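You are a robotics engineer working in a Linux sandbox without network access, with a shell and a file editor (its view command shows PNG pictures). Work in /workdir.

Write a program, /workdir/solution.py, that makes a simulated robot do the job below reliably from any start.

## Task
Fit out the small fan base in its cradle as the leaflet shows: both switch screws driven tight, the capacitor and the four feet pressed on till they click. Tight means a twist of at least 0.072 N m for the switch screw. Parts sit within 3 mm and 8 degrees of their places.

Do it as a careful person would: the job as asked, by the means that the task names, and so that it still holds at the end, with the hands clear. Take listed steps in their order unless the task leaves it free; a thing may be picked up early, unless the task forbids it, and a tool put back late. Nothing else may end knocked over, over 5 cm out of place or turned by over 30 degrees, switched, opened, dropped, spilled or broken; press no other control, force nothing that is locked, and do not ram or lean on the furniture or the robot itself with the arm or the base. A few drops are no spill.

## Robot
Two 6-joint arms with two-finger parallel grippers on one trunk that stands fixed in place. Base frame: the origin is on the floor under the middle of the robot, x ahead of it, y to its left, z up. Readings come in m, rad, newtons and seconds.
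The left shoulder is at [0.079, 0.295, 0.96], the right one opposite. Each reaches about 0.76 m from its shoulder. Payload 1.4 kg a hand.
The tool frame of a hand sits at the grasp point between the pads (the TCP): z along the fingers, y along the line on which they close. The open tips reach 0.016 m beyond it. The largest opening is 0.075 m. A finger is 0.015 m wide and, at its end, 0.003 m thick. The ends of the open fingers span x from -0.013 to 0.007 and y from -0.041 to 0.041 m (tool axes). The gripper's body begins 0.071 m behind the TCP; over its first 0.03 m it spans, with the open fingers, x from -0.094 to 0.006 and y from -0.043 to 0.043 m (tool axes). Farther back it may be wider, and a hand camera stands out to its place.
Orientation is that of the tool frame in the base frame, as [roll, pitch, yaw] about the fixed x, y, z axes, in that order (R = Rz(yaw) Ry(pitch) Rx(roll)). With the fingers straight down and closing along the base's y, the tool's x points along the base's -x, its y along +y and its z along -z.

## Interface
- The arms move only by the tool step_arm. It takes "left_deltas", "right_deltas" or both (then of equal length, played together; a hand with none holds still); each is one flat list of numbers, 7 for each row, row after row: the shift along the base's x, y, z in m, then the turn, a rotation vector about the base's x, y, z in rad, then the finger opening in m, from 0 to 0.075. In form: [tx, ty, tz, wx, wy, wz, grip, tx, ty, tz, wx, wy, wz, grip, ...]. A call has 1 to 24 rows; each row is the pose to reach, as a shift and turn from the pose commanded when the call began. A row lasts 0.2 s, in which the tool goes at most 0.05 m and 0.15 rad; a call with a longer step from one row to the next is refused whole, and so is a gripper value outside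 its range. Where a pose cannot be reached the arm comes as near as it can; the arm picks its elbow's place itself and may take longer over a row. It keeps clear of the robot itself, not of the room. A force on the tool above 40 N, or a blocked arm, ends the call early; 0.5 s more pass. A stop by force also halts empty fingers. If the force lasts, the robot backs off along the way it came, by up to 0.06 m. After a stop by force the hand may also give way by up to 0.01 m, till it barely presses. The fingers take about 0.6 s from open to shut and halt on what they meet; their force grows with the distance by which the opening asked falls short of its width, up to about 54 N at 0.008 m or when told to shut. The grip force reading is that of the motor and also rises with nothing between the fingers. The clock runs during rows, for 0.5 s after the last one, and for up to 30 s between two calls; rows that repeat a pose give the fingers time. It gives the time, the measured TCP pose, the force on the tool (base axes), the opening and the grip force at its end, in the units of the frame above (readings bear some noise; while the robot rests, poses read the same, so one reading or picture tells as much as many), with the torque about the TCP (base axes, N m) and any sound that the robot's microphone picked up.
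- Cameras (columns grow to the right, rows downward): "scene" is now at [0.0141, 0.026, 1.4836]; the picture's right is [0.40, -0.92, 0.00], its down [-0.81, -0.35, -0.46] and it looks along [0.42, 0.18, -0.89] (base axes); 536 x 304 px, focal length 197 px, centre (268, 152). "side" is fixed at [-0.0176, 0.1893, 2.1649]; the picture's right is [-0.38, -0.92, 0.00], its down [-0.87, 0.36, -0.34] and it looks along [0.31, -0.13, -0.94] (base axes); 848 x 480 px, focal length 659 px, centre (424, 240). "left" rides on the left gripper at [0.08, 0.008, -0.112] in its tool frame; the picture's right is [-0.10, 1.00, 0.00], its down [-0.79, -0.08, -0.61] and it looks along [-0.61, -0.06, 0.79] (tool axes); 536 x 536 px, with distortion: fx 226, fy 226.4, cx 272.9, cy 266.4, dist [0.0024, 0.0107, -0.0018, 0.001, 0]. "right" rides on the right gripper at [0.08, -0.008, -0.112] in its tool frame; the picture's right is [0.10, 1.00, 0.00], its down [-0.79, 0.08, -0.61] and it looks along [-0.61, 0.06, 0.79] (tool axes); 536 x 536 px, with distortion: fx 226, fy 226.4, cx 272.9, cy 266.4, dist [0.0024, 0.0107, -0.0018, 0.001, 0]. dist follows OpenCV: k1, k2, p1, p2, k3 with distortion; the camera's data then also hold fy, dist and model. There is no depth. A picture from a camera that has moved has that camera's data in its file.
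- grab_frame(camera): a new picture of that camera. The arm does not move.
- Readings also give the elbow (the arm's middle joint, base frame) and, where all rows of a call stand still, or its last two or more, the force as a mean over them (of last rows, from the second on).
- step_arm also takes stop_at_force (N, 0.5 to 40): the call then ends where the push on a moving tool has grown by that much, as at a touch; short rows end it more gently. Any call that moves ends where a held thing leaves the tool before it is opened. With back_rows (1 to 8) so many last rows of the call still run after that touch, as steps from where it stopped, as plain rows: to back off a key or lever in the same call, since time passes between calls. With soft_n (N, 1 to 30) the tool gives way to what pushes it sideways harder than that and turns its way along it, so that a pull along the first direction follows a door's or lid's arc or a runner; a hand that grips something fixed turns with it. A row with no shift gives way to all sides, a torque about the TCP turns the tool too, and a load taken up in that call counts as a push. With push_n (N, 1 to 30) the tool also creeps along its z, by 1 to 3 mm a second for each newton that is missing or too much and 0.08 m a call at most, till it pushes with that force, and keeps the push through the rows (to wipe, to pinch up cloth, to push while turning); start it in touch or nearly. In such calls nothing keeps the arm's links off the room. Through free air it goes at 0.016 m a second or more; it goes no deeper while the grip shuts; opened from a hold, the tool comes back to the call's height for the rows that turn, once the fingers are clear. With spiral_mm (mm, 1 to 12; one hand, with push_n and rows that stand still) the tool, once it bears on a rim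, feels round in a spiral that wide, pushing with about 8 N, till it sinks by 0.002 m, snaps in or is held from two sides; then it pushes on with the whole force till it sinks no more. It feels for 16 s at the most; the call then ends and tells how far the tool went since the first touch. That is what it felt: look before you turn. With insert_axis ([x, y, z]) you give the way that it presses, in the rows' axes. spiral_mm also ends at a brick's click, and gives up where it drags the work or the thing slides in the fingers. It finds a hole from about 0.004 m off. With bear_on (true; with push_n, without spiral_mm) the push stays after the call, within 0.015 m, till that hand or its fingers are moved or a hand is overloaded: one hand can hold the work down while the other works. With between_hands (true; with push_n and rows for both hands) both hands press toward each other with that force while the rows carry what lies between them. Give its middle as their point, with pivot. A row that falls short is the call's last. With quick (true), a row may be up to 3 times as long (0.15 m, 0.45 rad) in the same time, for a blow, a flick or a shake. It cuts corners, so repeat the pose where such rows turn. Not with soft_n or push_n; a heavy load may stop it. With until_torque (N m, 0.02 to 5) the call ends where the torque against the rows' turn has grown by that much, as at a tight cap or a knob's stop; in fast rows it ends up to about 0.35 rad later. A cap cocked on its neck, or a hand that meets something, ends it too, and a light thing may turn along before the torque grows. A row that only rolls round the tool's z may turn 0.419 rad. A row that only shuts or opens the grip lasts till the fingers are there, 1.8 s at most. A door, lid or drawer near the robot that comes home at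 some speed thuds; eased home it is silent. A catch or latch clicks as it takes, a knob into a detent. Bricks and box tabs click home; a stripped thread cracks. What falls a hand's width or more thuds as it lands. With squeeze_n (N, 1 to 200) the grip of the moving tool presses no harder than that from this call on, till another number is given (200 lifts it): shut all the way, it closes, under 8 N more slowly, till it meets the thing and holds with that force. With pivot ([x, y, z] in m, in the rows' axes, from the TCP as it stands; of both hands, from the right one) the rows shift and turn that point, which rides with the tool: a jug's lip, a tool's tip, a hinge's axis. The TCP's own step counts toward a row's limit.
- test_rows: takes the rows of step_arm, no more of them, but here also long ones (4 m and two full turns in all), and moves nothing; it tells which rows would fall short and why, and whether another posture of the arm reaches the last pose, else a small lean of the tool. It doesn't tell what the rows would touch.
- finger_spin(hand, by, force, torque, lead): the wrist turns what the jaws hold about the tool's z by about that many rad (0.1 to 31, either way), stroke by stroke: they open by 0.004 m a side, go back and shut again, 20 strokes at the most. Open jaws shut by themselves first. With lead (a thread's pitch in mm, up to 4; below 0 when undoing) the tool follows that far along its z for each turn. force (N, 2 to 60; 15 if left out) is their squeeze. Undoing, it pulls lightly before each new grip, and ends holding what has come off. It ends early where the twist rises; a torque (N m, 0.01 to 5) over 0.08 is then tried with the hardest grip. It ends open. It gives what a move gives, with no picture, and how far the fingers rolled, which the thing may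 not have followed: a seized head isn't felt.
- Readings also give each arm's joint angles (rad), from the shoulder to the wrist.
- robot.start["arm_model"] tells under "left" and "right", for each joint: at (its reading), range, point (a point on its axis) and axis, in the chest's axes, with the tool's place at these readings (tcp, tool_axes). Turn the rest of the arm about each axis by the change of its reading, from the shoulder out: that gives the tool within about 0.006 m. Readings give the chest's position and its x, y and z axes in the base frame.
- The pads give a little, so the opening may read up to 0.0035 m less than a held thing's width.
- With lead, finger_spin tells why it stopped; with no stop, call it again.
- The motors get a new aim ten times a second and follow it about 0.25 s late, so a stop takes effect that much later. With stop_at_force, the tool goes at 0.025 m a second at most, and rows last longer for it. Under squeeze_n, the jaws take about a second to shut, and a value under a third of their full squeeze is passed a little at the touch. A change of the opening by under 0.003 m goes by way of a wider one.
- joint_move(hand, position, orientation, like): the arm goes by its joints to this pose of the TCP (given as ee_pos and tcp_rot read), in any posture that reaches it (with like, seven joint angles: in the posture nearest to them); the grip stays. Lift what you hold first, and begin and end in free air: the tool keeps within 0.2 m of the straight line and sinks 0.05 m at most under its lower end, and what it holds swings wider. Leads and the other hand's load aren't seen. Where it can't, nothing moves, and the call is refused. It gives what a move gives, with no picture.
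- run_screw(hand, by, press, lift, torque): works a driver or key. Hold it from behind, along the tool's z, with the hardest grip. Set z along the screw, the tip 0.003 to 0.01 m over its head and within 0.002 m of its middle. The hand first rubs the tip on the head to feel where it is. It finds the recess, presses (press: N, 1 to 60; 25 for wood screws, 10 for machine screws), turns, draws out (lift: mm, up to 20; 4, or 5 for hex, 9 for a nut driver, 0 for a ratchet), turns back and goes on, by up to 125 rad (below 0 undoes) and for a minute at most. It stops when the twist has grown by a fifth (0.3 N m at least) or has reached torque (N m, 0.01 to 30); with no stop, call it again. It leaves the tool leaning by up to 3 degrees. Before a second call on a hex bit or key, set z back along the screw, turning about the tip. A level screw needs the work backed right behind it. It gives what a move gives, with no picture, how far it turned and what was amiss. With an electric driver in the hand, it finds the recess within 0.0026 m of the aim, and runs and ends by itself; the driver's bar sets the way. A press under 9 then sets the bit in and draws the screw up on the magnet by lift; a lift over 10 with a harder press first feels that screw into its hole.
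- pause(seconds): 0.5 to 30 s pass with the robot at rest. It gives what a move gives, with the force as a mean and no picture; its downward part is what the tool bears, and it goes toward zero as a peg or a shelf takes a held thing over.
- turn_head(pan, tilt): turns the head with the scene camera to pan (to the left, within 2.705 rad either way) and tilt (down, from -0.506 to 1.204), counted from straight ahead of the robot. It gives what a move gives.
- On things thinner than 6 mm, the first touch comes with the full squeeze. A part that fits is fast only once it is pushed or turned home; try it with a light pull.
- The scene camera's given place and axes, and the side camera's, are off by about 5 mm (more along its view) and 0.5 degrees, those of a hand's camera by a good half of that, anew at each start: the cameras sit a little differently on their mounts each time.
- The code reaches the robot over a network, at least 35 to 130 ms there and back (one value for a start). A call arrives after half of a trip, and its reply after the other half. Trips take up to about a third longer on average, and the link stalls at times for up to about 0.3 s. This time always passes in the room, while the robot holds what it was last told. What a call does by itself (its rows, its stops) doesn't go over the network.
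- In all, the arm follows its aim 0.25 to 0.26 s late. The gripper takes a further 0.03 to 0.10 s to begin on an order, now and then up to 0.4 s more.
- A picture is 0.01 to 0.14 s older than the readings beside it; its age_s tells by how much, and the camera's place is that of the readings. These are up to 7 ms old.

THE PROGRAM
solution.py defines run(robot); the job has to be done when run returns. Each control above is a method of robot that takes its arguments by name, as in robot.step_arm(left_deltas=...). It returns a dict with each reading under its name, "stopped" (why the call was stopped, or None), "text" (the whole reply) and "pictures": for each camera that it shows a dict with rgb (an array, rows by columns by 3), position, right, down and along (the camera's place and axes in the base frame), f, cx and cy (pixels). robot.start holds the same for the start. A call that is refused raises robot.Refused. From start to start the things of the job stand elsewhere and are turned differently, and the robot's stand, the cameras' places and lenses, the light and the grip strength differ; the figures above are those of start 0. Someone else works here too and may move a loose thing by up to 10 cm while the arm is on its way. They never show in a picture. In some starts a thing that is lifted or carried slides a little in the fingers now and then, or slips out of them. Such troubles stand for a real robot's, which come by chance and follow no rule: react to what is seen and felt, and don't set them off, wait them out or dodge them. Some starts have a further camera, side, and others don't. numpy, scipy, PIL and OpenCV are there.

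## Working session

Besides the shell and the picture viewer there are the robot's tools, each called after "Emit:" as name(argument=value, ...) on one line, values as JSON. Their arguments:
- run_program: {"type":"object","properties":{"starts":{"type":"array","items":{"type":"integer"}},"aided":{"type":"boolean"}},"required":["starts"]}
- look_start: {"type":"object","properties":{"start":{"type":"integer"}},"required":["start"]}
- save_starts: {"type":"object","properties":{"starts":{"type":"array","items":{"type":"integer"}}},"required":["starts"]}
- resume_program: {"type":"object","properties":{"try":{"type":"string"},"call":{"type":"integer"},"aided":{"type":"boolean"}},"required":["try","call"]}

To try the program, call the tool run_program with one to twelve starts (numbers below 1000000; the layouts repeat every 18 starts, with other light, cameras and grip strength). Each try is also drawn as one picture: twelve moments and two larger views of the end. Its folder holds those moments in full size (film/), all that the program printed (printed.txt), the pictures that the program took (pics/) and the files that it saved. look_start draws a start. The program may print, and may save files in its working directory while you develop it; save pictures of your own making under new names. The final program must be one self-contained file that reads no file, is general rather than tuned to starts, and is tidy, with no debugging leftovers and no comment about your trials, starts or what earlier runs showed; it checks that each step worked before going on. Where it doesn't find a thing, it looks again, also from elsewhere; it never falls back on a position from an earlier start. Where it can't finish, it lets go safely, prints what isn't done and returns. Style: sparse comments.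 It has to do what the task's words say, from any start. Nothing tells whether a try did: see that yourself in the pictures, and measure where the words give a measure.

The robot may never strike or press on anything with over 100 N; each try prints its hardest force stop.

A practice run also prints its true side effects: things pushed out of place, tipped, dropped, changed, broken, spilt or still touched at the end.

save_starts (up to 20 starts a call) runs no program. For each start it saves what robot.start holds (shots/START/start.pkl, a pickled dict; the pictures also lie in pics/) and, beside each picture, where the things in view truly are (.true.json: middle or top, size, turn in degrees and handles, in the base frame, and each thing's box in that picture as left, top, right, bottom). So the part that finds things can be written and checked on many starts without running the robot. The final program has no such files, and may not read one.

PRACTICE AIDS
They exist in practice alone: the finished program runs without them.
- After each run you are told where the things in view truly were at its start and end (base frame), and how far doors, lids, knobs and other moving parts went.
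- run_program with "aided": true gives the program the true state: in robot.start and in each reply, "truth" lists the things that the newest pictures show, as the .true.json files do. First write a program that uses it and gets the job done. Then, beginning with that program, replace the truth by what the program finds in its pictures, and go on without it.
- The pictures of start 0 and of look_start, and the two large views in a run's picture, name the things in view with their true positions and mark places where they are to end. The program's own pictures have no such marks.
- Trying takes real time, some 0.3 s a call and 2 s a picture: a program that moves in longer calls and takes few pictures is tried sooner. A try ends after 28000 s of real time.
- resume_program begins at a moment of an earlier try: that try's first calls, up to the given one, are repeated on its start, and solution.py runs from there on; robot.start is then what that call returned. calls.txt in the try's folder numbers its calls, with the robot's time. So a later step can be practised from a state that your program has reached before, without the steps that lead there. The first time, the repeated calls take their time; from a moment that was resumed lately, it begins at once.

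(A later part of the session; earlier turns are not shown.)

```bash
cd /workdir && cat src/arm.py src/world.py
```

```text
# ---------------------------------------------------------------- the arms

FRICTION, SAG = np.array([[9, 32, 18, 16, 16, 12], [0, -4, -4, 0.5, 0, 0]]) * 1e-3
# a short pulse of the aim moves a joint by GAIN times what the pulse has beyond BREAKAWAY
GAIN, BREAKAWAY = np.array([0.8, 0.68, 0.62, 0.54, 0.6, 0.62]), np.array([12, 28, 16, 11, 14.5, 12.5]) * 1e-3
SCATTER = np.array([2.5, 2, 4, 2, 1.3, 1.5]) * 1e-3
STIFFNESS = np.array([80, 80, 80, 40, 10, 10.0])
LOWEST, HIGHEST = np.array([-9, -9, 0.42, -9, -9, -9]), np.array([9, 9, 2.55, 9, 9, 9])
OPEN = 0.075


class Trouble(Exception):
    pass


class Dropped(Trouble):
    pass


def gravity_torque(chain, F):
    tau = np.zeros(6)
    at = np.array([apply(M, p) for M, p in zip(F, chain.P)])
    ax = np.array([M[:3, :3] @ a for M, a in zip(F, chain.A)])
    masses = ((1, chain.P[1] + (0, 0, 0.13), 1.47), (2, chain.P[2] + (-0.05, 0, 0.12), 0.98), (3, chain.P[3] + (0, 0, 0.04), 0.47),
              (4, chain.wrist, 0.4), (5, apply(chain.home, (-0.04, 0, -0.09)), 0.6))
    for i, p, m in masses:
        lever = apply(F[i], p) - at[:i + 1]
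        tau[:i + 1] += 9.81 * m * (ax[:i + 1, 1] * lever[:, 0] - ax[:i + 1, 0] * lever[:, 1])
    return tau


class Arm:
    # errors: joint zeros, sag, gear play, the shoulder's place, the camera's place (6 each)
    USUAL = np.r_[[0] * 6, 0, 0.5, 1.5, 3.5, 3.5, 0, -2.6, -1.8, -0.5, -0.8, -2, -1.4, [0] * 12] * 1e-3
    SPREAD = np.r_[8, 12, 12, 50, 25, 45, 0.1, 0.5, 1, 2, 4, 0.1, 0.4, [0.8] * 5, 2, 2, 2, 2, 2, 0.1, 3, 3, 3, 5, 5, 5] * 1e-3

    def __init__(self, robot, name):
        self.robot, self.name, self.chain = robot, name, Chain(robot.start, name)
        self.side, self.root = self.chain.side, self.chain.P[0]
        self.note(robot.start)
        self.lens = inv(self.chain.fk(self.q)) @ View(robot.start['pictures'][name]).told
        self.errors, self.sure = self.USUAL.copy(), None
        self.sent, self.grip = self.chain.fk(self.q), min(self.gap, OPEN)
        self.play, self.fix, self.load, self.clicks = np.zeros(6), np.eye(4), None, 0
        self.tint, self.dbg = np.array([0.12, -0.23]), []
        elbow, wrist = self.chain.P[2:4]
        self.forearm = pose(rot(EY * math.atan2(*(wrist - elbow)[::2])), elbow)

    def note(self, reply):
        """The pose is read more finely than the joints, but says little about a nearly straight elbow: use both."""
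        q = np.array(reply[self.name + '_joint angles'])[[0, 1, 3, 4, 5, 6]]
        T, R = self.chain.fk(q), Rotation.from_euler('xyz', reply[self.name + '_tcp_rot']).as_matrix()
        weight = np.repeat([12, 2], 3)
        J = self.chain.jacobian(q) * weight[:, None]
        left = np.r_[reply[self.name + '_ee_pos'] - T[:3, 3], rotvec(R @ T[:3, :3].T)] * weight
        self.q = q + np.linalg.solve(J.T @ J + np.eye(6), J.T @ left)
        self.gap, self.reply = reply[self.name + '_finger_gap'], reply

    # where the hand truly is

    def links(self, q, play, tau=None):
        e = self.errors
        tau = gravity_torque(self.chain, self.chain.frames(q)) if tau is None else tau
        stand = pose(None, self.root) @ twist(e[18:24]) @ pose(None, -self.root)
        return stand, q + e[:6] + e[6:12] * tau + e[12:18] * play

    def tool(self, q=None):
        stand, true = self.links(self.q, self.play) if q is None else self.links(q, 0)
        return self.fix @ stand @ self.chain.fk(true)

    def mount(self):
        return self.lens @ twist(self.errors[24:])

    def reach(self, tools):
        """For the tool's poses the true joint angles, and the room left to the limits."""
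        true, room = self.chain.ik(pose(None, self.root) @ inv(self.fix @ pose(None, self.root) @ twist(self.errors[18:24])) @ tools)
        q = true - self.errors[:6]
        limits = np.minimum(q - np.maximum(self.chain.lo + FRICTION, LOWEST), np.minimum(self.chain.hi - FRICTION, HIGHEST) - q)
        return true, np.minimum(limits.min(-1), np.where(room < 0, room, 9))

    def solve(self, T):
        """The readings at which the tool is at T, and the room left."""
        true, room = self.reach(T)
        return 2 * true - self.links(true, 0)[1], room

    def measure_mount(self, views):
        """The fingers in the pictures tell how the camera sits on the hand."""
        bare = [copy.copy(v) for v in views]
        for v in bare:
            v.T, v.hiders = self.lens, []
        fit = fit_edges([finger_outline(v.gap / MM) for v in bare], np.eye(4), bare, Arm.SPREAD[24:], (12, 10, 8, 6, 4, 3, 2, 1.5, 1.5))
        if fit.share > 0.5:
            blur = 9 * np.linalg.inv(fit.info + np.eye(6) * 1e2) + np.diag([0.25e-3] * 3 + [1e-3] * 3) ** 2
            A = adjoint(self.lens)
            self.sure = untwist(inv(self.lens) @ inv(fit.T) @ self.lens), A.T @ np.linalg.inv(blur) @ A

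    def balls(self, gap=None):
        hand = hand_balls(round((self.grip if gap is None else gap) / MM), self.side)
        if self.load is None:
            return hand
        pts = apply(self.load.held, self.load.shape.skin)
        return np.vstack([hand, np.c_[pts, np.zeros(len(pts))]])

    def solids(self):
        tool = self.tool()
        parts = [(hand_shape(round(self.gap / MM)), tool), (CAMERA, tool @ self.lens), (FOREARM, self.chain.frames(self.q)[2] @ self.forearm)]
        return parts + ([(self.load.shape, tool @ self.load.held)] if self.load else [])

    # moving

    def send(self, aims, grip=None, **options):
        """One row for each of these motor aims, and more where a step would be too long."""
        self.grip = self.grip if grip is None else float(np.clip(grip, 0, OPEN))
        far = 2.8 if options.get('quick') else 0.95
        poses, last = [], self.sent
        for q in aims:
            T = self.chain.fk(np.clip(q, np.maximum(self.chain.lo + 0.003, LOWEST - 0.13), self.chain.hi - 0.003))
            d = untwist(inv(last) @ T)
            n = max(1, math.ceil(max(np.linalg.norm(d[:3]) / 0.05, np.linalg.norm(d[3:]) / 0.15) / far))
            poses += [between(last, T, k / n) for k in range(1, n + 1)]
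            last = T
        while poses:
            rows = [np.r_[T[:3, 3] - self.sent[:3, 3], rotvec(T[:3, :3] @ self.sent[:3, :3].T), self.grip] for T in poses[:24]]
            n = next((i for i, r in enumerate(rows) if np.linalg.norm(r[3:6]) > 2.8), len(rows))
            self.note(self.robot.step_arm(**{self.name + '_deltas': np.ravel(rows[:n]).tolist()}, **options))
            self.sent, poses = poses[n - 1], poses[n:]
            self.clicks += 'snap' in self.reply['text']
            if self.reply['stopped']:
                self.sent, poses = self.chain.fk(self.q), []
            if self.load and self.gap < 0.002:
                raise Dropped('the %s has slipped out' % self.load.name)

    def friction(self, q):
        return FRICTION + (0, 0.0028 * (abs(gravity_torque(self.chain, self.chain.frames(q))[1]) - 10), 0, 0, 0, 0)

    def ease(self, q, force=(0, 0, 0), at=None):
        """The motor aim that leaves the joints at ease at q, while the tool presses with this force."""
        force = force(q) if callable(force) else force
        lever = np.zeros(3) if at is None else apply(pose(self.chain.fk(q)[:3, :3]), at)
        wrench = np.r_[force, np.cross(lever, force)] + (0, 0, 9.81 * self.load.kind.mass if self.load else 0, 0, 0, 0)
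        return q + self.chain.jacobian(q).T @ wrench / STIFFNESS + SAG

    def follow(self, path, grip=None, pace=1.0, force=(0, 0, 0), at=None, **options):
        """Along the joint path, with the friction made up for."""
        aims, last = [], self.q
        for q in path:
            d = untwist(inv(self.chain.fk(last)) @ self.chain.fk(q))
            n = max(1, math.ceil(max(np.linalg.norm(d[:3]) / 0.04, np.linalg.norm(d[3:]) / 0.125, abs(q - last).max() / 0.16) / pace))
            for k in range(1, n + 1):
                self.play = np.clip(self.play + (q - last) / n / 0.003, -1, 1)
                step = last + (q - last) * k / n
                aims.append(self.ease(step, force, at) + 0.9 * self.friction(step) * self.play * np.clip(abs(q - last) / 0.004, 0, 1))
            last = q
        self.send(aims + aims[-1:], grip, **options)
        return not self.reply['stopped'] and (abs(self.q - last) < 1.5 * FRICTION + 0.03).all()

    def shake(self, path, strength, force=(0, 0, 0), at=None):
        """Along the joint path while the motors rock to and fro, which frees the joints from their friction."""
        knots = np.linspace(0, len(strength) - 1, len(path))
        middle = [self.ease(np.array([np.interp(k, knots, column) for column in np.array(path).T]), force, at) for k in range(len(strength))]
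        rock = self.friction(self.q) * (1, 1, -1, 1, 1, 1)
        self.play = np.zeros(6)
        self.send([q + rock * s * (-1) ** i for i, (q, s) in enumerate(zip(middle, strength)) for _ in (0, 1)] + middle[-1:], quick=True)

    def dip(self, depth, force=0.0, at=None):
        """Lower the tool by the shoulder alone, on an arc that the other joints' friction keeps exact."""
        ease, step = self.ease(self.q, -EZ * force, at), -depth / self.chain.jacobian(self.q)[2, 1]
        self.play[1] = np.sign(step)
        aim = ease + np.eye(6)[1] * (step + 1.1 * self.friction(self.q)[1] * np.sign(step))
        self.send([(ease + aim) / 2, aim, aim])

    def pulse(self, step, more=0):
        """Move some joints by a small step, while friction keeps the others where they are."""
        before, ease = self.q, self.ease(self.q)
        kick = np.sign(step) * (BREAKAWAY + self.friction(self.q) - FRICTION + more) + step / GAIN
        self.send([ease + kick] * 2 + [ease + step], quick=True)
        self.play = np.clip(self.play + (self.q - before) / 0.003, -1, 1)

    def settle(self, goal, weights, offset=0, tries=10):
        """Pulse the joints that serve best, till the tool's weighted error (shift and turn, base axes) is under 1.
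        goal gives the wanted pose anew after each pulse, as the play in the gears shows only in pictures."""
        more = np.zeros((2, 6))
        for turn in range(tries + 1):
            T, tool = goal(), self.tool()
            error = weights @ np.r_[(T - tool)[:3, 3], rotvec(T[:3, :3] @ tool[:3, :3].T)] + offset
            if error @ error < 1 or turn == tries:
                return np.linalg.norm(error)
            J, best = weights @ self.chain.jacobian(self.q + self.errors[:6]), (np.inf, None)
            risk = 0.02 + 0.15 * np.sum((J * SCATTER) ** 2, 0)
            for chosen in list(itertools.product((0, 1), repeat=6))[1:]:
                A = J * chosen
                step = np.linalg.solve(A.T @ A + np.eye(6) * 300, A.T @ error)
                cost = np.sum((error - J @ step) ** 2) + 300 * step @ step + np.dot(chosen, np.minimum(risk, 0.7))
                best = min(best, (cost, step), key=lambda b: b[0])
            step, before = best[1] / max(1, abs(best[1]).max() / 0.025), self.q
            way = (step > 0).astype(int), np.arange(6)
            self.pulse(step, more[way])
            more[way] += np.clip((step - self.q + before) * np.sign(step) * 0.6, -0.003, 0.004)
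            self.dbg.append((step, self.q - before, error))

    def fingers(self, grip, **options):
        self.send([self.ease(self.q)] * 2, grip, **options)

    def anchor(self):
        """Make the commanded pose known again."""
        T = self.chain.fk(self.q)
        like = list(self.reply[self.name + '_joint angles'])
        turn = Rotation.from_matrix(T[:3, :3]).as_euler('xyz').tolist()
        try:
            self.note(self.robot.joint_move(hand=self.name, position=T[:3, 3].tolist(), orientation=turn, like=like))
        except self.robot.Refused:
            pass
        self.sent = T


class Rig:
    """Learns the arms' errors and the base's place from every picture that shows the base."""

    def __init__(self, arms, base):
        self.arms, self.base, self.sightings = arms, base, []

    def add(self, view, fit):
        tau = gravity_torque(view.arm.chain, view.arm.chain.frames(view.q))
        blur = 4 * np.linalg.inv(fit.info + np.eye(6) * 1e2) + np.diag([0.25e-3] * 3 + [0.6e-3] * 3) ** 2
        self.sightings.append((view.arm, view.q, view.play, tau, inv(view.T) @ fit.T, blur))
        for _ in range(3 if len(self.sightings) < 16 else 1):
            self.improve()

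    def improve(self):
        H, b = np.diag(np.r_[[Arm.SPREAD[k % 30] ** -2 for k in range(60)], 1e2, 1e2, 1e1]), np.zeros(63)
        for i, arm in enumerate(self.arms):
            own = slice(30 * i, 30 * i + 30)
            b[own] = (arm.USUAL - arm.errors) / arm.SPREAD ** 2
            if arm.sure is not None:
                lens = slice(30 * i + 24, 30 * i + 30)
                H[lens, lens] += arm.sure[1]
                b[lens] += arm.sure[1] @ (arm.sure[0] - arm.errors[24:])
        back = inv(self.base)
        for arm, q, play, tau, seen, blur in self.sightings:
            stand, true = arm.links(q, play, tau)
            F = [back @ stand @ M for M in arm.chain.frames(true)]
            camera = F[-1] @ arm.chain.home @ arm.mount()
            ax = np.array([M[:3, :3] @ a for M, a in zip(F, arm.chain.A)])
            joints = np.c_[np.cross([apply(M, p) for M, p in zip(F, arm.chain.P)], ax), ax].T
            J, k = np.zeros((6, 63)), 30 * self.arms.index(arm)
            J[:, k:k + 30] = np.hstack([joints, joints * tau, joints * play, adjoint(back @ pose(None, arm.root)), adjoint(camera)])
            J[:, 60:] = -np.eye(6)[:, [0, 1, 5]]
            r = untwist(camera @ seen)
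            W = np.linalg.inv(blur + joints @ joints.T * 1e-3 ** 2)
            if sum(s[0] is arm for s in self.sightings) > 3:
                W = W / max(1, r @ W @ r / 20) ** 0.8
            H += J.T @ W @ J
            b -= J.T @ W @ r
        x = np.linalg.solve(H, b)
        for i, arm in enumerate(self.arms):
            arm.errors = arm.errors + x[30 * i:30 * i + 30]
        self.base = self.base @ flat(x[60], x[61], 0, x[62])


# ---------------------------------------------------------------- the bench

TRUNK = Shape().prism(rect(300, 400, 0, (-20, 0)), 0, 1600, edges='')
for _y in (-300, 300):
    TRUNK.prism(disc(130, (60, _y), 8), 800, 1010, edges='')
TRUNK.done()
LEAFLET = Shape().prism(rect(300, 520, 0, (310, 0)), 0, 260, rect(120, 520, 0, (400, 0)), edges='').done()


class Thing:
    """T: its pose while it lies somewhere. held: its pose in the tool frame while a hand has it."""

    def __init__(self, name, T, rest):
        self.name, self.kind, self.shape = name, KINDS[name], KINDS[name].shape
        self.T, self.held, self.rest, self.fitted = T, None, rest, False

    @property
    def at(self):
        return apply(self.T, self.kind.middle)


class Bench:
    """What is known to stand where, and the ways round it."""

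    def __init__(self, robot):
        self.robot = robot
        self.arms = [Arm(robot, name) for name in HANDS]
        self.rig, self.things, self.ceiling, self.clutter = None, [], TABLE + 0.16, None
        self.rng, self.learning = np.random.default_rng(0), True

    @property
    def base(self):
        return self.rig.base

    def other(self, arm):
        return self.arms[arm is self.arms[0]]

    def solids(self):
        fixed = [(shape, self.base) for shape in (BASE, CRADLE, LEAFLET)] if self.rig else []
        return fixed + [(t.shape, t.T) for t in self.things if t.T is not None]

    def room(self, arm, tools, balls=None, but=None, alone=False):
        """For each of the tool's poses the least distance of the hand from everything else."""
        tools, balls = np.reshape(tools, (-1, 4, 4)), arm.balls() if balls is None else balls
        if len(tools) > 120:
            return np.concatenate([self.room(arm, tools[k:k + 120], balls, but, alone) for k in range(0, len(tools), 120)])
        pts = (balls[:, :3] @ tools[:, :3, :3].transpose(0, 2, 1) + tools[:, None, :3, 3]).reshape(-1, 3)
        r = np.tile(balls[:, 3], len(tools))
        d = pts[:, 2] - self.ceiling
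        solids = [(shape, T) for shape, T in self.solids() if but is None or T is not but.T] + [(TRUNK, np.eye(4))]
        if not alone:
            other = self.other(arm)
            solids += other.solids()
        low, high = pts.min(0), pts.max(0)
        for shape, T in solids:
            middle, within = apply(T, shape.ball[:3]), shape.ball[3] + 0.04
            if np.linalg.norm(middle - middle.clip(low, high)) < within + 0.05:
                near = np.nonzero(np.einsum('ij,ij->i', pts - middle, pts - middle) < (within + r) ** 2)[0]
                if len(near):
                    d[near] = np.minimum(d[near], shape.depth(apply(inv(T), pts[near])))
        if self.clutter is not None:
            near = pts[:, 2] - r < TABLE + 0.09
            d[near] = np.minimum(d[near], self.clutter.distance(pts[near]))
        return (d - r).reshape(len(tools), -1).min(1)

    def free(self, arm, a, b, margin):
        n = int(abs(b - a).max() / 0.06) + 3
        s = np.linspace(0, 1, n)
        room = self.room(arm, [arm.tool(a + k * (b - a)) for k in s])
        way = np.linalg.norm((arm.tool(a) - arm.tool(b))[:3, 3]) + 0.1 * abs(b - a).max()
        slope = 0.3 * way * (abs(b - a)[[0, 4, 5]].max() > 0.02)
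        return (room >= np.minimum(margin, np.minimum(room[0] + slope * s, room[-1] + slope * (1 - s)) - 0.002)).all()

    def raised(self, arm, q, rise):
        T = arm.tool(q)
        inward = unit(np.r_[arm.root[:2] - T[:2, 3], 0])
        for pull in (0, 0.15, 0.3, 0.6):
            up, room = arm.solve(shifted(T, (EZ + inward * pull) * rise))
            if room > 0:
                return up
        return q

    def route(self, arm, goal, margin=0.025):
        rises = sorted(((a, b) for a in (0, 0.04, 0.08, 0.14) for b in (0, 0.04, 0.08, 0.14)), key=sum)
        for hub in (False, True):
            for a, b in rises:
                way = [self.raised(arm, arm.q, a)] * (a > 0) + [self.raised(arm, goal, b)] * (b > 0) + [goal]
                if hub:
                    middle = (arm.q + goal) / 2
                    way.insert(int(a > 0), np.r_[middle[0], 0.25, 1.3, 1.3, middle[4:]])
                if all(self.free(arm, p, q, margin) for p, q in zip([arm.q] + way, way)):
                    return way
        return None

    def travel(self, arm, goal, grip=None, may_clear=True):
        arm.grip = arm.grip if grip is None else grip
        for _ in range(3):
            way = self.route(arm, goal)
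            if way is None and may_clear:
                self.park(self.other(arm))
                way = self.route(arm, goal)
            if way is None:
                raise Trouble('no free way for the %s arm' % arm.name)
            arrived = arm.follow(way)
            arm.fix = np.eye(4)
            if arrived:
                return
            arm.anchor()
        raise Trouble('the %s arm does not get where it is sent' % arm.name)

    def park(self, arm):
        away = np.array([0.95 * arm.side * arm.chain.A[0, 2], -0.1, 1.55, 1.2, math.pi / 2, 0])
        if abs(arm.q - away).max() > 0.1:
            self.travel(arm, away, may_clear=False)

    # looking

    def outlooks(self, arm, target, distance, spin=None, tilt=None, thing=None):
        """Postures from which the arm's camera sees the point (and past all but the thing), the best first."""
        n, u = 2500, self.rng.uniform
        heading = math.atan2(*(target - arm.root)[1::-1]) + u(-0.5, 0.5, n) * (spin is None)
        turn = u(-2.2, 2.2, n) if spin is None else spin + u(-0.3, 0.3, n)
        lean = u(-0.3, 1.0, n) if tilt is None else tilt + u(-0.15, 0.15, n)
        R = Rotation.from_euler('ZYZ', np.c_[heading, -lean, turn]).as_matrix() @ DOWN
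        aside, far = u(-0.4, 0.4, n), distance / u(0.4, 1, n)
        ray = np.einsum('nij,nj->ni', R, np.c_[u(-0.42, -0.12, n), aside, np.ones(n)])
        ray /= np.linalg.norm(ray, axis=1)[:, None]
        eyes, tools = target - ray * far[:, None], np.tile(np.eye(4), (n, 1, 1))
        tools[:, :3, :3], tools[:, :3, 3] = R, eyes - R @ arm.lens[:3, 3]
        q, room = arm.reach(tools)
        ok = np.nonzero((room > 0.05) & (ray[:, 2] < -0.3))[0]
        cost = far / distance / -ray[:, 2] + aside ** 2 + 0.08 * abs(q - arm.q).max(1)
        ok = ok[np.argsort(cost[ok])][:400]
        if len(ok):
            ok = ok[self.room(arm, tools[ok]) > 0.03][:100]
        if thing is not None:
            pts = apply(thing.T, thing.shape.skin[::2])
            walls = [(shape, inv(T)) for shape, T in self.solids() if T is not thing.T]
            hid = {k: np.any([shape.blocks(apply(back, pts), apply(back, eyes[k])) for shape, back in walls], 0).mean() for k in ok[:40]}
            ok = sorted(hid, key=lambda k: cost[k] + 5 * hid[k])
        return [arm.solve(tools[k])[0] for k in ok[:12]]

    def face(self, arm, target, distance, **how):
        for q in self.outlooks(arm, np.asarray(target), distance, **how):
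            if self.route(arm, q) is not None:
                self.travel(arm, q)
                return True
        return False

    def look_at(self, arm, target, distance, **how):
        return self.look(arm) if self.face(arm, target, distance, **how) else None

    def dress(self, view):
        """Work out where the camera was, by the joints and by the base in the picture, and what may hide things from it."""
        arm = view.arm
        stand, true = arm.links(view.q, view.play)
        tool = stand @ arm.chain.fk(true)
        view.fix = view.earlier
        if view.seen is not None:
            A = adjoint(pose(None, -tool[:3, 3]) @ self.base)
            stiff = A.T @ np.diag(1 / np.square([0.003] * 3 + [0.008] * 3)) @ A
            now, before = (untwist(inv(self.base) @ T) for T in (tool @ arm.mount() @ view.seen, inv(view.earlier) @ self.base))
            x = np.linalg.solve(view.info / 4 + 3 * stiff, view.info / 4 @ now + 2 * stiff @ before)
            view.fix = self.base @ inv(self.base @ twist(x))
        view.tool = view.fix @ tool
        view.T = view.tool @ arm.mount()
        view.hiders = [(hand_shape(round(view.gap / MM)), view.tool, 0.0012), (hand_shape(round(view.beside[1] / MM)), view.beside[0], 0.003)]
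        view.hiders += [(t.shape, t.T, -0.0003 if t.name == 'plate' else 0.0008) for t in self.things if t.T is not None]
        view.load = view.tool @ arm.load.held if arm.load else None
        if arm.load:
            view.hiders.append((arm.load.shape, view.load, 0.0012))

    def look(self, arm):
        view = View(self.robot.grab_frame(camera=arm.name)['pictures'][arm.name])
        view.arm, view.q, view.play, view.gap, view.earlier = arm, arm.q, arm.play, arm.gap, arm.fix
        view.beside, view.seen, view.share = (self.other(arm).tool(), self.other(arm).gap), None, 0.0
        self.dress(view)
        if len(view.visible(BASE, self.base)) > (150 if self.learning else 60):
            known = sum(s[0] is arm for s in self.rig.sightings) > 3
            fit = fit_edges(BASE, self.base, [view], [0.006] * 3 + [0.02] * 3, (5, 4, 3, 2, 1.5, 1.5)) if known else None
            if fit is None or fit.share < 0.6:
                search = (42, (-0.1, -0.05, 0, 0.05, 0.1)) if self.learning else (15,)
                guess = view.T @ inv(swing_to_match(BASE, self.base, view, *search)) @ self.base
                other = fit_edges(BASE, guess, [view], [0.02] * 3 + [0.1] * 3, (10, 8, 6, 5, 4, 3, 2, 2, 1.5, 1.5)) if self.learning else \
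                    fit_edges(BASE, guess, [view], [0.006] * 3 + [0.02] * 3, (6, 5, 4, 3, 2, 1.5, 1.5), self.base)
                fit = other if fit is None or other.share > fit.share + 0.1 else fit
            view.share = fit.share
            if fit.share > 0.5:
                view.seen, view.info = inv(view.T) @ fit.T, fit.info
                if self.learning:
                    self.rig.add(view, fit)
                self.dress(view)
        arm.fix = view.fix
        view.hiders += [(BASE, self.base, 0), (CRADLE, self.base, 0)]
        return view

    def find_base(self):
        pan, tilt = self.robot.start['head pan, tilt']
        for turn in (0, 0.4, -0.4, 0.8, -0.8):
            self.robot.turn_head(pan=pan + turn, tilt=tilt)
            view = View(self.robot.grab_frame(camera='scene')['pictures']['scene'])
            hsv = cv2.cvtColor(view.rgb, cv2.COLOR_RGB2HSV)
            teal = (abs(hsv[..., 0] - 92.0) < 9) & (hsv[..., 1] > 90) & (hsv[..., 2] > 30)
            outlines = cv2.findContours(teal.astype(np.uint8), cv2.RETR_EXTERNAL, cv2.CHAIN_APPROX_NONE)[0]
            for outline in sorted(outlines, key=cv2.contourArea, reverse=True)[:3]:
                middle, size, angle = cv2.minAreaRect(view.on_level(outline[:, 0], TABLE + 0.075)[:, :2].astype(np.float32))
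                if 0.13 < min(size) < 0.2 and 0.18 < max(size) < 0.25:
                    yaw = math.radians(angle + 90 * (size[0] > size[1]))
                    yaw += math.pi * (np.dot(middle, (math.cos(yaw), math.sin(yaw))) < 0)
                    self.rig = Rig(self.arms, flat(*middle, TABLE, yaw))
                    return
        raise Trouble('the fan base is not in sight')
```

```bash
cd /workdir && cat src/plan.py src/handle.py
```

```text
# ---------------------------------------------------------------- choosing grips

def grip_costs(bench, arm, thing, T, slack, grips=None, least=0.001):
    """For each grip of the thing at the pose T the least cost of having the hand there, and the tool's pose for it."""
    G, width = grips or thing.kind.grips[:2]
    tools = T @ thing.kind.turns[:, None] @ G
    cost = np.full(tools.shape[:2], np.inf)
    ok = (abs(tools[..., 2, 1]) < 0.125) & (tools[..., 2, 2] < 0.05)
    room, elbow = np.zeros((2,) + ok.shape)
    q, room[ok] = arm.reach(tools[ok])
    elbow[ok] = q[:, 2]
    for w in np.unique(width):
        some = (room > 0.01) & (width == w)
        if some.any():
            hand = tools[some]
            clear = bench.room(arm, hand, hand_balls(round((w + slack) / MM), arm.side), but=thing, alone=True)
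            eye = hand[:, :3, :3] @ unit(arm.lens[:3, 3])
            cost[some] = np.where(clear < least, np.inf, (np.arccos(-hand[:, 2, 2].clip(-1, 1)) / 0.9) ** 2 + (1 - eye[:, 2]) + 30 * hand[:, 2, 1] ** 2
                                  + 1.5 * np.maximum(0, 1 - room[some] / 0.2) ** 2 + 7 * np.maximum(0, 1.05 - elbow[some]) ** 2 + 1.5 * np.maximum(0, 1 - clear / 0.004) ** 2)
    best = cost.argmin(0)
    return cost.min(0), tools[best, np.arange(len(G))]


def seat_costs(bench, arm, thing, seat, grips=None, least=0.001):
    """As grip_costs for the part in its seat; where the fingers have no room there, they may let go a little above it."""
    best = None
    for drop in np.linspace(0, seat.drop, 4 if seat.drop else 1):
        cost, tools = grip_costs(bench, arm, thing, shifted(bench.base @ seat.T, EZ * drop), 0.005, grips, least)
        cost = cost + drop * 120
        if best is None:
            best = [cost, tools, np.zeros(len(cost))]
        else:
            better = cost < best[0]
            best[0][better], best[1][better], best[2][better] = cost[better], tools[better], drop
    return best


def spare_spots(bench, thing):
    """Free places on the bench within easy reach of the left arm, of the right arm and of both."""
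    grid = apply(bench.base, [(x, y, 0.004) for x in np.arange(bench.front, 0.1, 0.01) for y in np.arange(-0.42, 0.3, 0.01)])
    ball = np.zeros((1, 4))
    saved, bench.ceiling = bench.ceiling, 0
    free = bench.room(None, [pose(None, p) for p in grid], ball, but=thing, alone=True) - thing.shape.ball[3]
    bench.ceiling = saved
    cramped = 3 * np.maximum(0, 0.03 - free) + 10 * (free < 0.008)
    away = [np.linalg.norm(grid[:, :2] - arm.root[:2], axis=1) for arm in bench.arms]
    scores = [abs(away[0] - 0.38), abs(away[1] - 0.38), np.maximum(*away)]
    return [grid[k] for k in {(score + cramped).argmin() for score in scores} if free[k] > 0.008]


class Move:
    """One arm takes the thing by a grip and brings the tool to a pose; the thing lies in the rest, or is in its seat if that is None."""

    def __init__(self, cost, arm, G, width, take, put=None, rest=None, drop=0.0):
        self.cost, self.arm, self.G, self.width, self.take, self.put, self.rest, self.drop = cost, arm, G, width, take, put, rest, drop
        self.slack, self.room = 0.009, 0.001


def next_move(bench, thing, seat, relays=True):
    """The first move of the cheapest way to the seat, which may lead over up to three spare places."""
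    G, width, own = thing.kind.grips
    here = [grip_costs(bench, arm, thing, thing.T, 0.009) for arm in bench.arms]
    there = [seat_costs(bench, arm, thing, seat) for arm in bench.arms]
    start, goal = np.array([h[0] for h in here]) + own, np.array([t[0] for t in there])
    a, g = np.unravel_index((start + goal).argmin(), start.shape)
    best = Move((start + goal)[a, g], bench.arms[a], G[g], width[g], here[a][1][g], there[a][1][g], None, there[a][2][g])
    if relays and best.cost > 6 and np.isfinite(start).any():
        stops = []
        for spot in spare_spots(bench, thing):
            for index, rest in enumerate(thing.kind.rests[:None if thing.rest else 1]):
                period = 2 * math.pi / (len(thing.kind.turns) if abs(rest[2, 2]) > 0.99 else 1)
                for yaw in np.arange(0, period - 1e-6, math.pi / 6):
                    both = [grip_costs(bench, arm, thing, flat(spot[0], spot[1], TABLE, yaw) @ rest, 0.009) for arm in bench.arms]
                    stops.append((np.array([b[0] for b in both]), [b[1] for b in both], index))
        costs = np.array([s[0].ravel() for s in stops]).reshape(len(stops), start.size)
        fare = np.tile(own, 2) + 1.5
        onward = (costs + goal.ravel() + fare).min(1)
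        links = np.array([(costs + row + fare).min(1) for row in costs]).reshape(len(stops), len(stops))
        for _ in range(2 if stops else 0):
            onward = np.minimum(onward, (links + onward).min(1))
        total = costs + start.ravel() + onward[:, None]
        if stops and total.min() < best.cost:
            k, a, g = np.unravel_index(total.argmin(), (len(stops),) + start.shape)
            best = Move(total.min(), bench.arms[a], G[g], width[g], here[a][1][g], stops[k][1][a][g], stops[k][2])
    return best if np.isfinite(best.cost) else None


def choose(bench, seat):
    """Which loose part goes to the seat, and its first move; parts of a kind are shared out among their seats."""
    for arm in bench.arms:
        arm.fix = np.eye(4)
    seats = [seat] + [s for s in SEATS if s.name == seat.name and s is not seat and not s.done]
    loose = [t for t in bench.things if t.name == seat.name and not t.fitted]
    if len(loose) < len(seats):
        raise Trouble('a %s is not to be found' % seat.name)
    order = (0,)
    if len(loose) > 1:
        here = [[grip_costs(bench, arm, t, t.T, 0.009)[0] for arm in bench.arms] for t in loose]
        there = [[seat_costs(bench, arm, loose[0], s)[0] for arm in bench.arms] for s in seats]
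        costs = [[min(15, (np.array(h) + t + loose[0].kind.grips[2]).min()) for t in there] for h in here]
        order = min(itertools.permutations(range(len(loose))), key=lambda p: sum(costs[i][k] for k, i in enumerate(p)) + 0.01 * costs[p[0]][0])
    move = next_move(bench, loose[order[0]], seat)
    if move is None:
        raise Trouble('no grip for the ' + seat.name)
    return loose[order[0]], move


class Seat:
    """A part's place in the base. depth: how far it goes down after it first meets something. drop: how high it may be let go.
    near: the height under which it is surely in."""

    def __init__(self, name, x, y, z, depth, near, drop=0.0, clicks=False, fine=0.75):
        self.name, self.T, self.done = name, flat(x * MM, y * MM, z * MM), False
        self.depth, self.near, self.drop, self.clicks, self.fine = depth * MM, near * MM, drop * MM, clicks, fine


SEATS = ([Seat(colour + ' key', -34, y, FLOOR - 12.5, 12.5, 2.5, 4) for colour, y in (('red', 33), ('white', 11), ('yellow', -11), ('blue', -33))]
         + [Seat('switch', -34, 0, BOSS, 8.6, 2)] + [Seat('screw', -34, y, BOSS - 4.3, 7.3, 2, fine=0.6) for y in (61, -61)]
         + [Seat('capacitor', 18, -47, FLOOR, 9, 5, clicks=True), Seat('terminal', 6, 8, FLOOR, 10, 2.5, 3), Seat('weight', 18, 55, FLOOR, 13, 2.5, 3),
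            Seat('grommet', 73.65, 0, 62.4, 17.6, 2.5, 10), Seat('plate', 0, 0, POST, 3.2, 1.2)]
         + [Seat('foot', x, y, RIM - 11.5, 11.5, 5.5, clicks=True, fine=0.6) for x, y in POSTS])


# ---------------------------------------------------------------- taking, carrying and fitting

def nearest_turn(kind, T, like):
    """Of the poses that look the same as T the one nearest to another."""
    if kind.round:
        x = T[:3, :3].T @ like[:3, 0]
        return T @ flat(0, 0, 0, math.atan2(x[1], x[0]))
    return max((T @ turn for turn in kind.turns), key=lambda S: np.trace(S[:3, :3].T @ like[:3, :3]))


def best_fit(view, shape, starts, stiff, prior, reaches=(4, 3, 2, 1.5, 1.5)):
    return max((fit_edges(shape, T, [view], stiff, reaches, prior) for T in starts), key=lambda fit: fit.score)


def unhide(view, T):
    view.hiders = [h for h in view.hiders if h[1] is not T]


def shows(view, shape, T):
    """The share of the shape's edges that the picture could show."""
    return len(view.visible(shape, T)) / max(1, len(shape.seen(apply(inv(T), view.T[:3, 3]))))


def presence(view, thing, T):
    """The share of the thing's outline in the picture that is filled with its colour."""
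    sort_colours(view)
    mask = paint(view, np.zeros(view.odd.shape, np.uint8), thing.shape, T)
    y, x = np.nonzero(cv2.erode(mask, np.ones((3, 3))))
    pts = view.on_level(np.c_[x, y], apply(T, thing.kind.middle)[2]) if len(x) else np.zeros((0, 3))
    ok = ~view.hidden(pts[::3])
    return np.mean((view.odd & np.isin(view.colour, FAMILY[thing.kind.colour]))[y, x][::3][ok]) if ok.sum() > 3 else 0.0


def confirm(view, thing):
    """Correct the thing's pose by a close picture. False: it is not there. None: its place does not show."""
    unhide(view, thing.T)
    if shows(view, thing.shape, thing.T) < (0.25 if thing.name == 'plate' else 0.5):
        return None
    starts = [shifted(thing.T, np.r_[d, 0] * 0.0035) for d in ((0, 0), *COMPASS[::2])]
    fit = best_fit(view, thing.shape, starts, lying(thing.kind, thing.T, 0.003, 0.1), thing.T, (5, 4, 3, 2, 1.5, 1.5))
    filled = presence(view, thing, fit.T)
    say('confirm', thing.name, 'share %.2f presence %.2f base %.2f' % (fit.share, filled, view.share), (fit.T - thing.T)[:3, 3] * 1e3, pic=(view, thing.shape, fit.T))
    if fit.share > 0.6 and filled > 0.2 or fit.share > 0.35 and filled > 0.55:
        thing.T = fit.T
        return True
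    return False


def leeway(R, shift, turn):
    """Weights for Arm.settle: what the tool may be off by along and about these axes (mm, mrad)."""
    return block_diag(R.T, R.T) / (np.r_[np.ones(3) * shift, np.ones(3) * turn] * 1e-3)[:, None]


def upright_axes(tool):
    """Axes with z up and y along the line on which the fingers close."""
    return flat(0, 0, 0, math.atan2(-tool[0, 1], tool[1, 1]))[:3, :3]


def finger_room(bench, arm, tools, gap, but):
    return bench.room(arm, tools, hand_balls(round(gap / MM), arm.side), but=but, alone=True)


def way_out(bench, arm, tool, balls, but=None):
    """The direction, in the plane of the pads, in which the hand best backs off from the pose."""
    def merit(d):
        tools = np.array([shifted(tool, d * s) for s in (0.006, 0.012, 0.02, 0.03, 0.045, 0.06)])
        room = np.minimum(0.012, bench.room(arm, tools, balls, but=but, alone=True))
        return room.mean() + room.min() + 0.003 * d[2] - 0.001 * d @ tool[:3, 2] - 0.02 * np.mean(arm.reach(tools)[1] < 0)

    ways = [tool[:3, :3] @ (math.sin(a), 0, -math.cos(a)) for a in np.radians(np.arange(-90, 91, 10))]
    return max((d for d in ways if d[2] > 0.6), key=merit)


def back_off(bench, arm, but=None, least=0.03):
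    """Leave a tight place, until there is room to travel."""
    tool = arm.tool()
    back = way_out(bench, arm, tool, arm.balls(), but)
    path = []
    for s in (0.005, 0.013, 0.02, 0.03, 0.045, 0.06, 0.08):
        q, room = arm.solve(shifted(tool, back * s))
        path.append(q if room > 0 else bench.raised(arm, arm.q, s))
        if s >= least and bench.room(arm, arm.tool(path[-1]), alone=True)[0] > 0.015:
            break
    arm.follow(path, pace=0.5)


def take(bench, move, thing):
    """True if the hand has the thing; if not, the thing's place is known anew."""
    arm, first = move.arm, thing.T
    grip = inv(thing.T) @ move.take
    slack = next((s for s in (0.024, 0.02, 0.016, 0.012) if finger_room(bench, arm, move.take, move.width + s, thing)[0] > 0.004), move.slack)
    gap = move.width + slack
    back = way_out(bench, arm, move.take, hand_balls(round(gap / MM), arm.side), thing)
    above = max(0.006, (apply(thing.T, thing.shape.hull)[:, 2].max() + 0.004 - apply(move.take, (0, 0, 0.016))[2]) / back[2])

    def at(distance):
        return shifted(thing.T @ grip, back * distance)

    def room(*distances):
        return finger_room(bench, arm, [at(s) for s in distances], gap, thing).min()

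    def watched(distance):
        view = bench.look(arm)
        unhide(view, thing.T)
        fit = fit_edges(thing.shape, thing.T, [view], lying(thing.kind, first, 0.003, 0.1), (4, 3, 2, 1.5, 1.5), first)
        if fit.share > 0.5 and fit.count > 12 and shows(view, thing.shape, thing.T) > 0.25:
            thing.T = fit.T
        watched.dbg = (view, thing.shape, thing.T), fit.share, view.share
        return at(distance)

    stops = [0, above, above + 0.018]
    while room(stops[-1]) < 0.012 and len(stops) < 7 and arm.reach(at(stops[-1] + 0.015))[1] > 0:
        stops.append(stops[-1] + 0.015)
    bench.travel(arm, arm.solve(at(stops[-1]))[0], gap)
    there = confirm(bench.look(arm), thing)
    if there is None:
        view = bench.look_at(arm, thing.at, 0.15 + thing.shape.ball[3], thing=thing)
        there = view is not None and confirm(view, thing)
        if there is not False:
            bench.travel(arm, arm.solve(at(stops[-1]))[0])
            bench.look(arm)
    if there is False:
        recover(bench, thing, thing.at)
        return False
    if arm.reach(at(0))[1] < 0 or room(0) < move.room - 0.002:
        say('grip no longer fits')
        return False
    axes, n = upright_axes(move.take), len(arm.dbg)
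    for near, far in reversed(list(zip(stops, stops[1:]))):
        tight = min(room(near, (near + far) / 2) + 0.002, 1 if near else slack / 2) / MM
        if tight < 7:
            arm.settle(lambda: watched(far), leeway(axes, (max(1.2, tight / 2.5), max(1.0, tight / 3.5), 4), 30), tries=6)
        arm.follow([arm.solve(at(s))[0] for s in ((near + far) / 2, near + 0.001)], pace=0.3)
    off = arm.settle(lambda: watched(0), leeway(axes, np.array([1.3, 1.0, 1]) * thing.kind.ease, (35, 70, 40)), tries=10)
    slip = untwist(inv(at(0)) @ arm.tool())
    if off < 2.5:
        arm.fingers(0)
    say('take', thing.name, arm.name, 'q2 %.2f slack %.0f room %.0f off %.1f n %d' % (arm.q[2], slack * 1e3, tight, off, len(arm.dbg) - n), slip * 1e3,
        'gap %.1f of %.1f' % (arm.gap * 1e3, move.width * 1e3), 'share %.2f base %.2f' % watched.dbg[1:], pic=watched.dbg[0])
    if not -0.005 < arm.gap - move.width < 0.002:
        arm.fingers(gap)
        arm.follow([arm.solve(at(s))[0] for s in stops[1:]], pace=0.4)
        return False
    thing.held, thing.T, thing.width, arm.load = inv(move.G @ twist(slip * (1, 0, 1, 0, 1, 0))), None, move.width, thing
    back_off(bench, arm)
    gauge(bench.look(arm), True)
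    return True


def in_hand(thing, tool):
    """How firmly the pads fix the held thing's pose, for fit_edges: it slides downward most easily."""
    down = tool[2, :3] * (1, 0, 1) * 0.0025
    loose = block_diag(np.diag(np.square([0.0012, 0.0005, 0.0012])) + np.outer(down, down), np.diag(np.square([0.02, 0.08, 0.02 + 0.2 * thing.kind.round])))
    A = adjoint(pose(None, (0, 0, -0.01)) @ thing.held)
    stiff = A.T @ np.linalg.inv(loose) @ A
    stiff[5, 5] += 1e6 * thing.kind.round
    return stiff


def gauge(view, fresh=False):
    """See how the hand holds its load. Unless it is freshly taken, only a clear slide counts."""
    thing, P = view.arm.load, view.load
    unhide(view, P)
    across = unit(np.cross(EY, thing.held[:3, 3] - view.arm.lens[:3, 3]))
    pivot = pose(None, (0, 0, 0.01))
    starts = [view.tool @ shifted(thing.held, across * s * MM) for s in (0, -3, 3, -6, 6)]
    starts += [view.tool @ pivot @ pose(rot(EY * a * min(0.15, 0.004 / thing.shape.ball[3]))) @ inv(pivot) @ thing.held for a in (-1, 1, -2, 2)]
    fit = best_fit(view, thing.shape, starts, in_hand(thing, view.tool), P)
    still = fit_edges(thing.shape, P, [view], [1e-4] * 3 + [2e-3] * 3, (1.5, 1.5))
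    pts = thing.shape.P[view.visible(thing.shape, P)]
    moved = np.linalg.norm(view.project(apply(fit.T, pts)) - view.project(apply(P, pts)), axis=1).max() if len(pts) else 0
    change = fit.share > 0.45 and (fresh or moved > 1.2 and fit.share > still.share + 0.2 and fit.score > still.score + 3)
    if fresh or change:
        say('gauge', 'share %.2f was %.2f n %d moved %.1f base %.2f' % (fit.share, still.share, fit.count, moved, view.share),
            untwist(inv(view.tool) @ fit.T @ inv(thing.held)) * 1e3, pic=(view, thing.shape, fit.T))
    if change:
        thing.held = inv(view.tool) @ fit.T
    return view


def release(bench, arm):
    thing = arm.load
    arm.shake([arm.q], [0.6] * 2)
    thing.T, thing.held, arm.load = arm.tool() @ thing.held, None, None
    slack = next((s for s in (0.016, 0.012, 0.008) if finger_room(bench, arm, arm.tool(), thing.width + s, thing)[0] > 0.0015), 0.005)
    arm.fingers(thing.width + slack)
    back_off(bench, arm, thing)


def set_down(bench, arm, goal, rest):
    thing = arm.load

    def tool(height=0.0):
        return shifted(goal, EZ * height) @ inv(thing.held)

    bench.travel(arm, arm.solve(tool(0.025))[0])
    arm.follow([arm.solve(tool(0.006))[0]], pace=0.3)
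    gauge(bench.look(arm))
    arm.settle(lambda: tool(0.004), leeway(np.eye(3), (4, 4, 2), (20, 20, 60)), tries=6)
    for _ in range(3):
        before = arm.tool()[2, 3]
        arm.dip(0.005)
        if before - arm.tool()[2, 3] < 0.002 and before < tool(0.005)[2, 3]:
            break
    off = (arm.tool() - tool())[:3, 3]
    release(bench, arm)
    thing.T, thing.rest = shifted(goal, off * (1, 1, 0)), rest
    say('set down', off * 1e3, thing.at, tru(thing.name.split()[-1], thing.at))


def aim(arm, goal, tip, hover, shift, lean, spin, tries):
    """Hold the tool so that lowering it by the shoulder brings it to the goal; tip is the point that counts."""
    lever = arm.tool()[:3, :3] @ tip
    moved = np.block([[np.eye(3), np.cross(lever, np.eye(3))], [np.zeros((3, 3)), np.eye(3)]])
    arc = moved @ arm.chain.jacobian(arm.q)[:, 1]
    along = np.eye(6) - np.outer(arc / arc[2] * (1, 1, 0, 1, 1, 1), np.eye(6)[2])
    return arm.settle(goal, leeway(np.eye(3), (shift, shift, 2), (lean, lean, spin)) @ along @ moved, np.eye(6)[2] * hover / 0.002, tries)


class Fitting:
    """Brings the thing that an arm holds into its seat, which it may be let go above by drop."""

    def __init__(self, bench, arm, seat, goal, drop):
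        self.bench, self.arm, self.thing, self.seat, self.goal, self.drop = bench, arm, arm.load, seat, goal, drop
        self.aside, self.touches = np.zeros(3), 0

    def tool(self, height):
        return shifted(self.goal, EZ * height + self.aside) @ inv(self.thing.held)

    def at(self, height):
        return self.arm.solve(self.tool(height))[0]

    @property
    def error(self):
        return (self.arm.tool() @ self.thing.held - self.goal)[:3, 3]

    @property
    def tip(self):
        return self.thing.held[:3, 3]

    def see(self, tag=None):
        self.view = gauge(self.bench.look(self.arm))
        if tag:
            say(tag, untwist(inv(self.goal) @ self.arm.tool() @ self.thing.held)[3:] * 1e3, 'xyz', self.error * 1e3, 'base %.2f' % self.view.share,
                tru_in(self.bench, self.thing, self.goal), pic=(self.view, self.thing.shape, self.arm.tool() @ self.thing.held) if tag == ' stuck' else None)
        return self.error[2]

    def watched(self, height):
        self.see()
        return self.tool(height)

    def learn(self, level):
        """The camera tells little about the distance to the thing; the height at which it bears on something does."""
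        ray = unit(self.tip - self.arm.lens[:3, 3])
        loose = np.outer(ray, ray) * 1.5 ** 2 / (1 + self.touches) + np.diag([0.1, 0, 0.1])
        up = self.arm.tool()[2, :3]
        self.thing.held = shifted(self.thing.held, loose @ up / (up @ loose @ up + 0.5) * np.clip(level - self.error[2], -0.003, 0.003))
        self.touches += 1

    def enter(self):
        arm, seat, size = self.arm, self.seat, self.thing.shape.ball[3]
        n = len(arm.dbg)
        off = aim(arm, lambda: self.watched(seat.depth), self.tip, 0.0035, seat.fine, min(30, 1.2 / size), 90 if self.thing.kind.round else min(25, 0.6 / size), 8)
        say(' aim %.1f n %d q2 %.2f' % (off, len(arm.dbg) - n, arm.q[2]), self.error * 1e3, 'aside', self.aside[:2] * 1e3)
        low = max(seat.depth - 0.006, self.drop - 0.001, -0.002)
        arm.dip(self.error[2] - low)
        height = self.see(' dip')
        if height > seat.depth + 0.002:
            arm.dip(height - low, 1.5, self.tip)
            height = self.see(' dip again')
        level = height
        for force in (2.5, 4, 6):
            if height < self.drop + seat.near:
                return True
            if force > 2.5 and height > seat.depth - 0.002:
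                break
            arm.shake([arm.q, self.at(max(self.drop - 0.001, height - 0.005))], [0.9] * 4, -EZ * force, self.tip)
            height = self.see(' shaken')
        if height < self.drop + seat.near:
            return True
        self.see(' stuck')
        if abs(height - level) < 0.0015 and level > seat.depth - 0.003:
            self.learn(seat.depth)
        return False

    def press(self):
        before = self.arm.clicks
        for force in (6, 10, 14, 18, 22):
            self.arm.dip(0.001, force, self.tip)
            say(' push', force, self.error * 1e3, self.arm.clicks - before)
            if self.arm.clicks > before:
                return True
        self.see(' no click')
        return False

    def run(self):
        arm, seat, clicks = self.arm, self.seat, self.arm.clicks
        heights = seat.depth + np.array([0.02, 0.03, 0.045, 0.06])
        high = next((h for h in heights if self.bench.room(arm, self.tool(h), alone=True)[0] > 0.012), heights[-1])
        self.bench.travel(arm, self.bench.raised(arm, self.at(seat.depth), high - seat.depth))
        gauge(self.bench.look(arm), True)
        if self.bench.room(arm, self.tool(seat.depth + 0.008), alone=True)[0] < 0.006:
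            arm.settle(lambda: self.watched(high), leeway(np.eye(3), (1.5, 1.5, 6), 30), tries=4)
        arm.follow([self.at(h) for h in np.linspace(high, seat.depth + 0.006, 4)[1:]], pace=0.3)
        for attempt in range(14):
            if self.enter() and (not seat.clicks or arm.clicks > clicks or self.press()):
                say('IN', self.thing.name, 'attempt', attempt)
                return True
            arm.follow([self.at(h) for h in np.linspace(self.error[2], seat.depth + 0.005, 3)[1:]], pace=0.3)
            self.aside = np.r_[COMPASS[attempt * 7 % 16], 0] * 0.0005 * math.sqrt(max(0, attempt - 1))
        back_off(self.bench, arm)
        return False


def lift_in_seat(view, thing, T):
    """How high the thing stands over its seat by the picture; None if it does not show there."""
    unhide(view, thing.T)
    stiff = np.diag(1 / np.square([0.0006, 0.0006, 0.004, 0.04, 0.04, 0.001 if thing.kind.round else 0.03]))
    fit = best_fit(view, thing.shape, [shifted(T, EZ * h * MM) for h in (0, 3, 6, 9, 12)], stiff, T)
    say('check', thing.name, 'share %.2f n %d base %.2f' % (fit.share, fit.count, view.share), untwist(inv(T) @ fit.T) * 1e3, tru_in(None, thing, T), pic=(view, thing.shape, fit.T))
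    return (fit.T - T)[2, 3] if fit.share > 0.4 else None


def insert(bench, arm, seat):
    thing = arm.load
    cost, tools, drop = seat_costs(bench, arm, thing, seat, (inv(thing.held)[None], np.array([thing.width])), -0.001)
    if not np.isfinite(cost[0]):
        say('held badly')
        return False
    goal = shifted(tools[0] @ thing.held, -EZ * drop[0])
    if not Fitting(bench, arm, seat, goal, drop[0]).run():
        return False
    release(bench, arm)
    thing.T, thing.fitted = goal, True
    lift_in_seat(bench.look(arm), thing, goal)
    return True


def put_aside(bench, arm):
    """Lay the load down wherever the hand can."""
    thing, best = arm.load, (np.inf,)
    for spot in spare_spots(bench, thing):
        for index, rest in enumerate(thing.kind.rests):
            for yaw in np.arange(0, 2 * math.pi, math.pi / 6):
                cost, tools = grip_costs(bench, arm, thing, flat(spot[0], spot[1], TABLE, yaw) @ rest, 0.009, (inv(thing.held)[None], np.array([thing.width])))
                best = min(best, (cost[0] + 3 * (index > 0), tools[0], index), key=lambda b: b[0])
    if not np.isfinite(best[0]):
        raise Trouble('no place to lay down the ' + thing.name)
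    set_down(bench, arm, best[1] @ thing.held, best[2])


def fit_part(bench, seat):
    for _ in range(10):
        thing, move = choose(bench, seat)
        arm = move.arm
        say('move', thing.name, arm.name, 'cost %.1f' % move.cost, 'tilt', np.degrees(np.arccos([-move.take[2, 2], -move.put[2, 2]])), move.rest, move.drop)
        bench.park(bench.other(arm))
        try:
            if not take(bench, move, thing):
                continue
            if move.rest is None and insert(bench, arm, seat):
                seat.done = True
                return
            if move.rest is not None and arm.reach(move.put @ inv(move.G) @ inv(thing.held))[1] > 0:
                set_down(bench, arm, move.put @ inv(move.G), move.rest)
            else:
                put_aside(bench, arm)
        except Dropped:
            say('DROPPED')
            near, thing.held, arm.load = arm.tool()[:3, 3], None, None
            arm.anchor()
            back_off(bench, arm)
            recover(bench, thing, near)
    raise Trouble('the %s does not go in' % seat.name)
```

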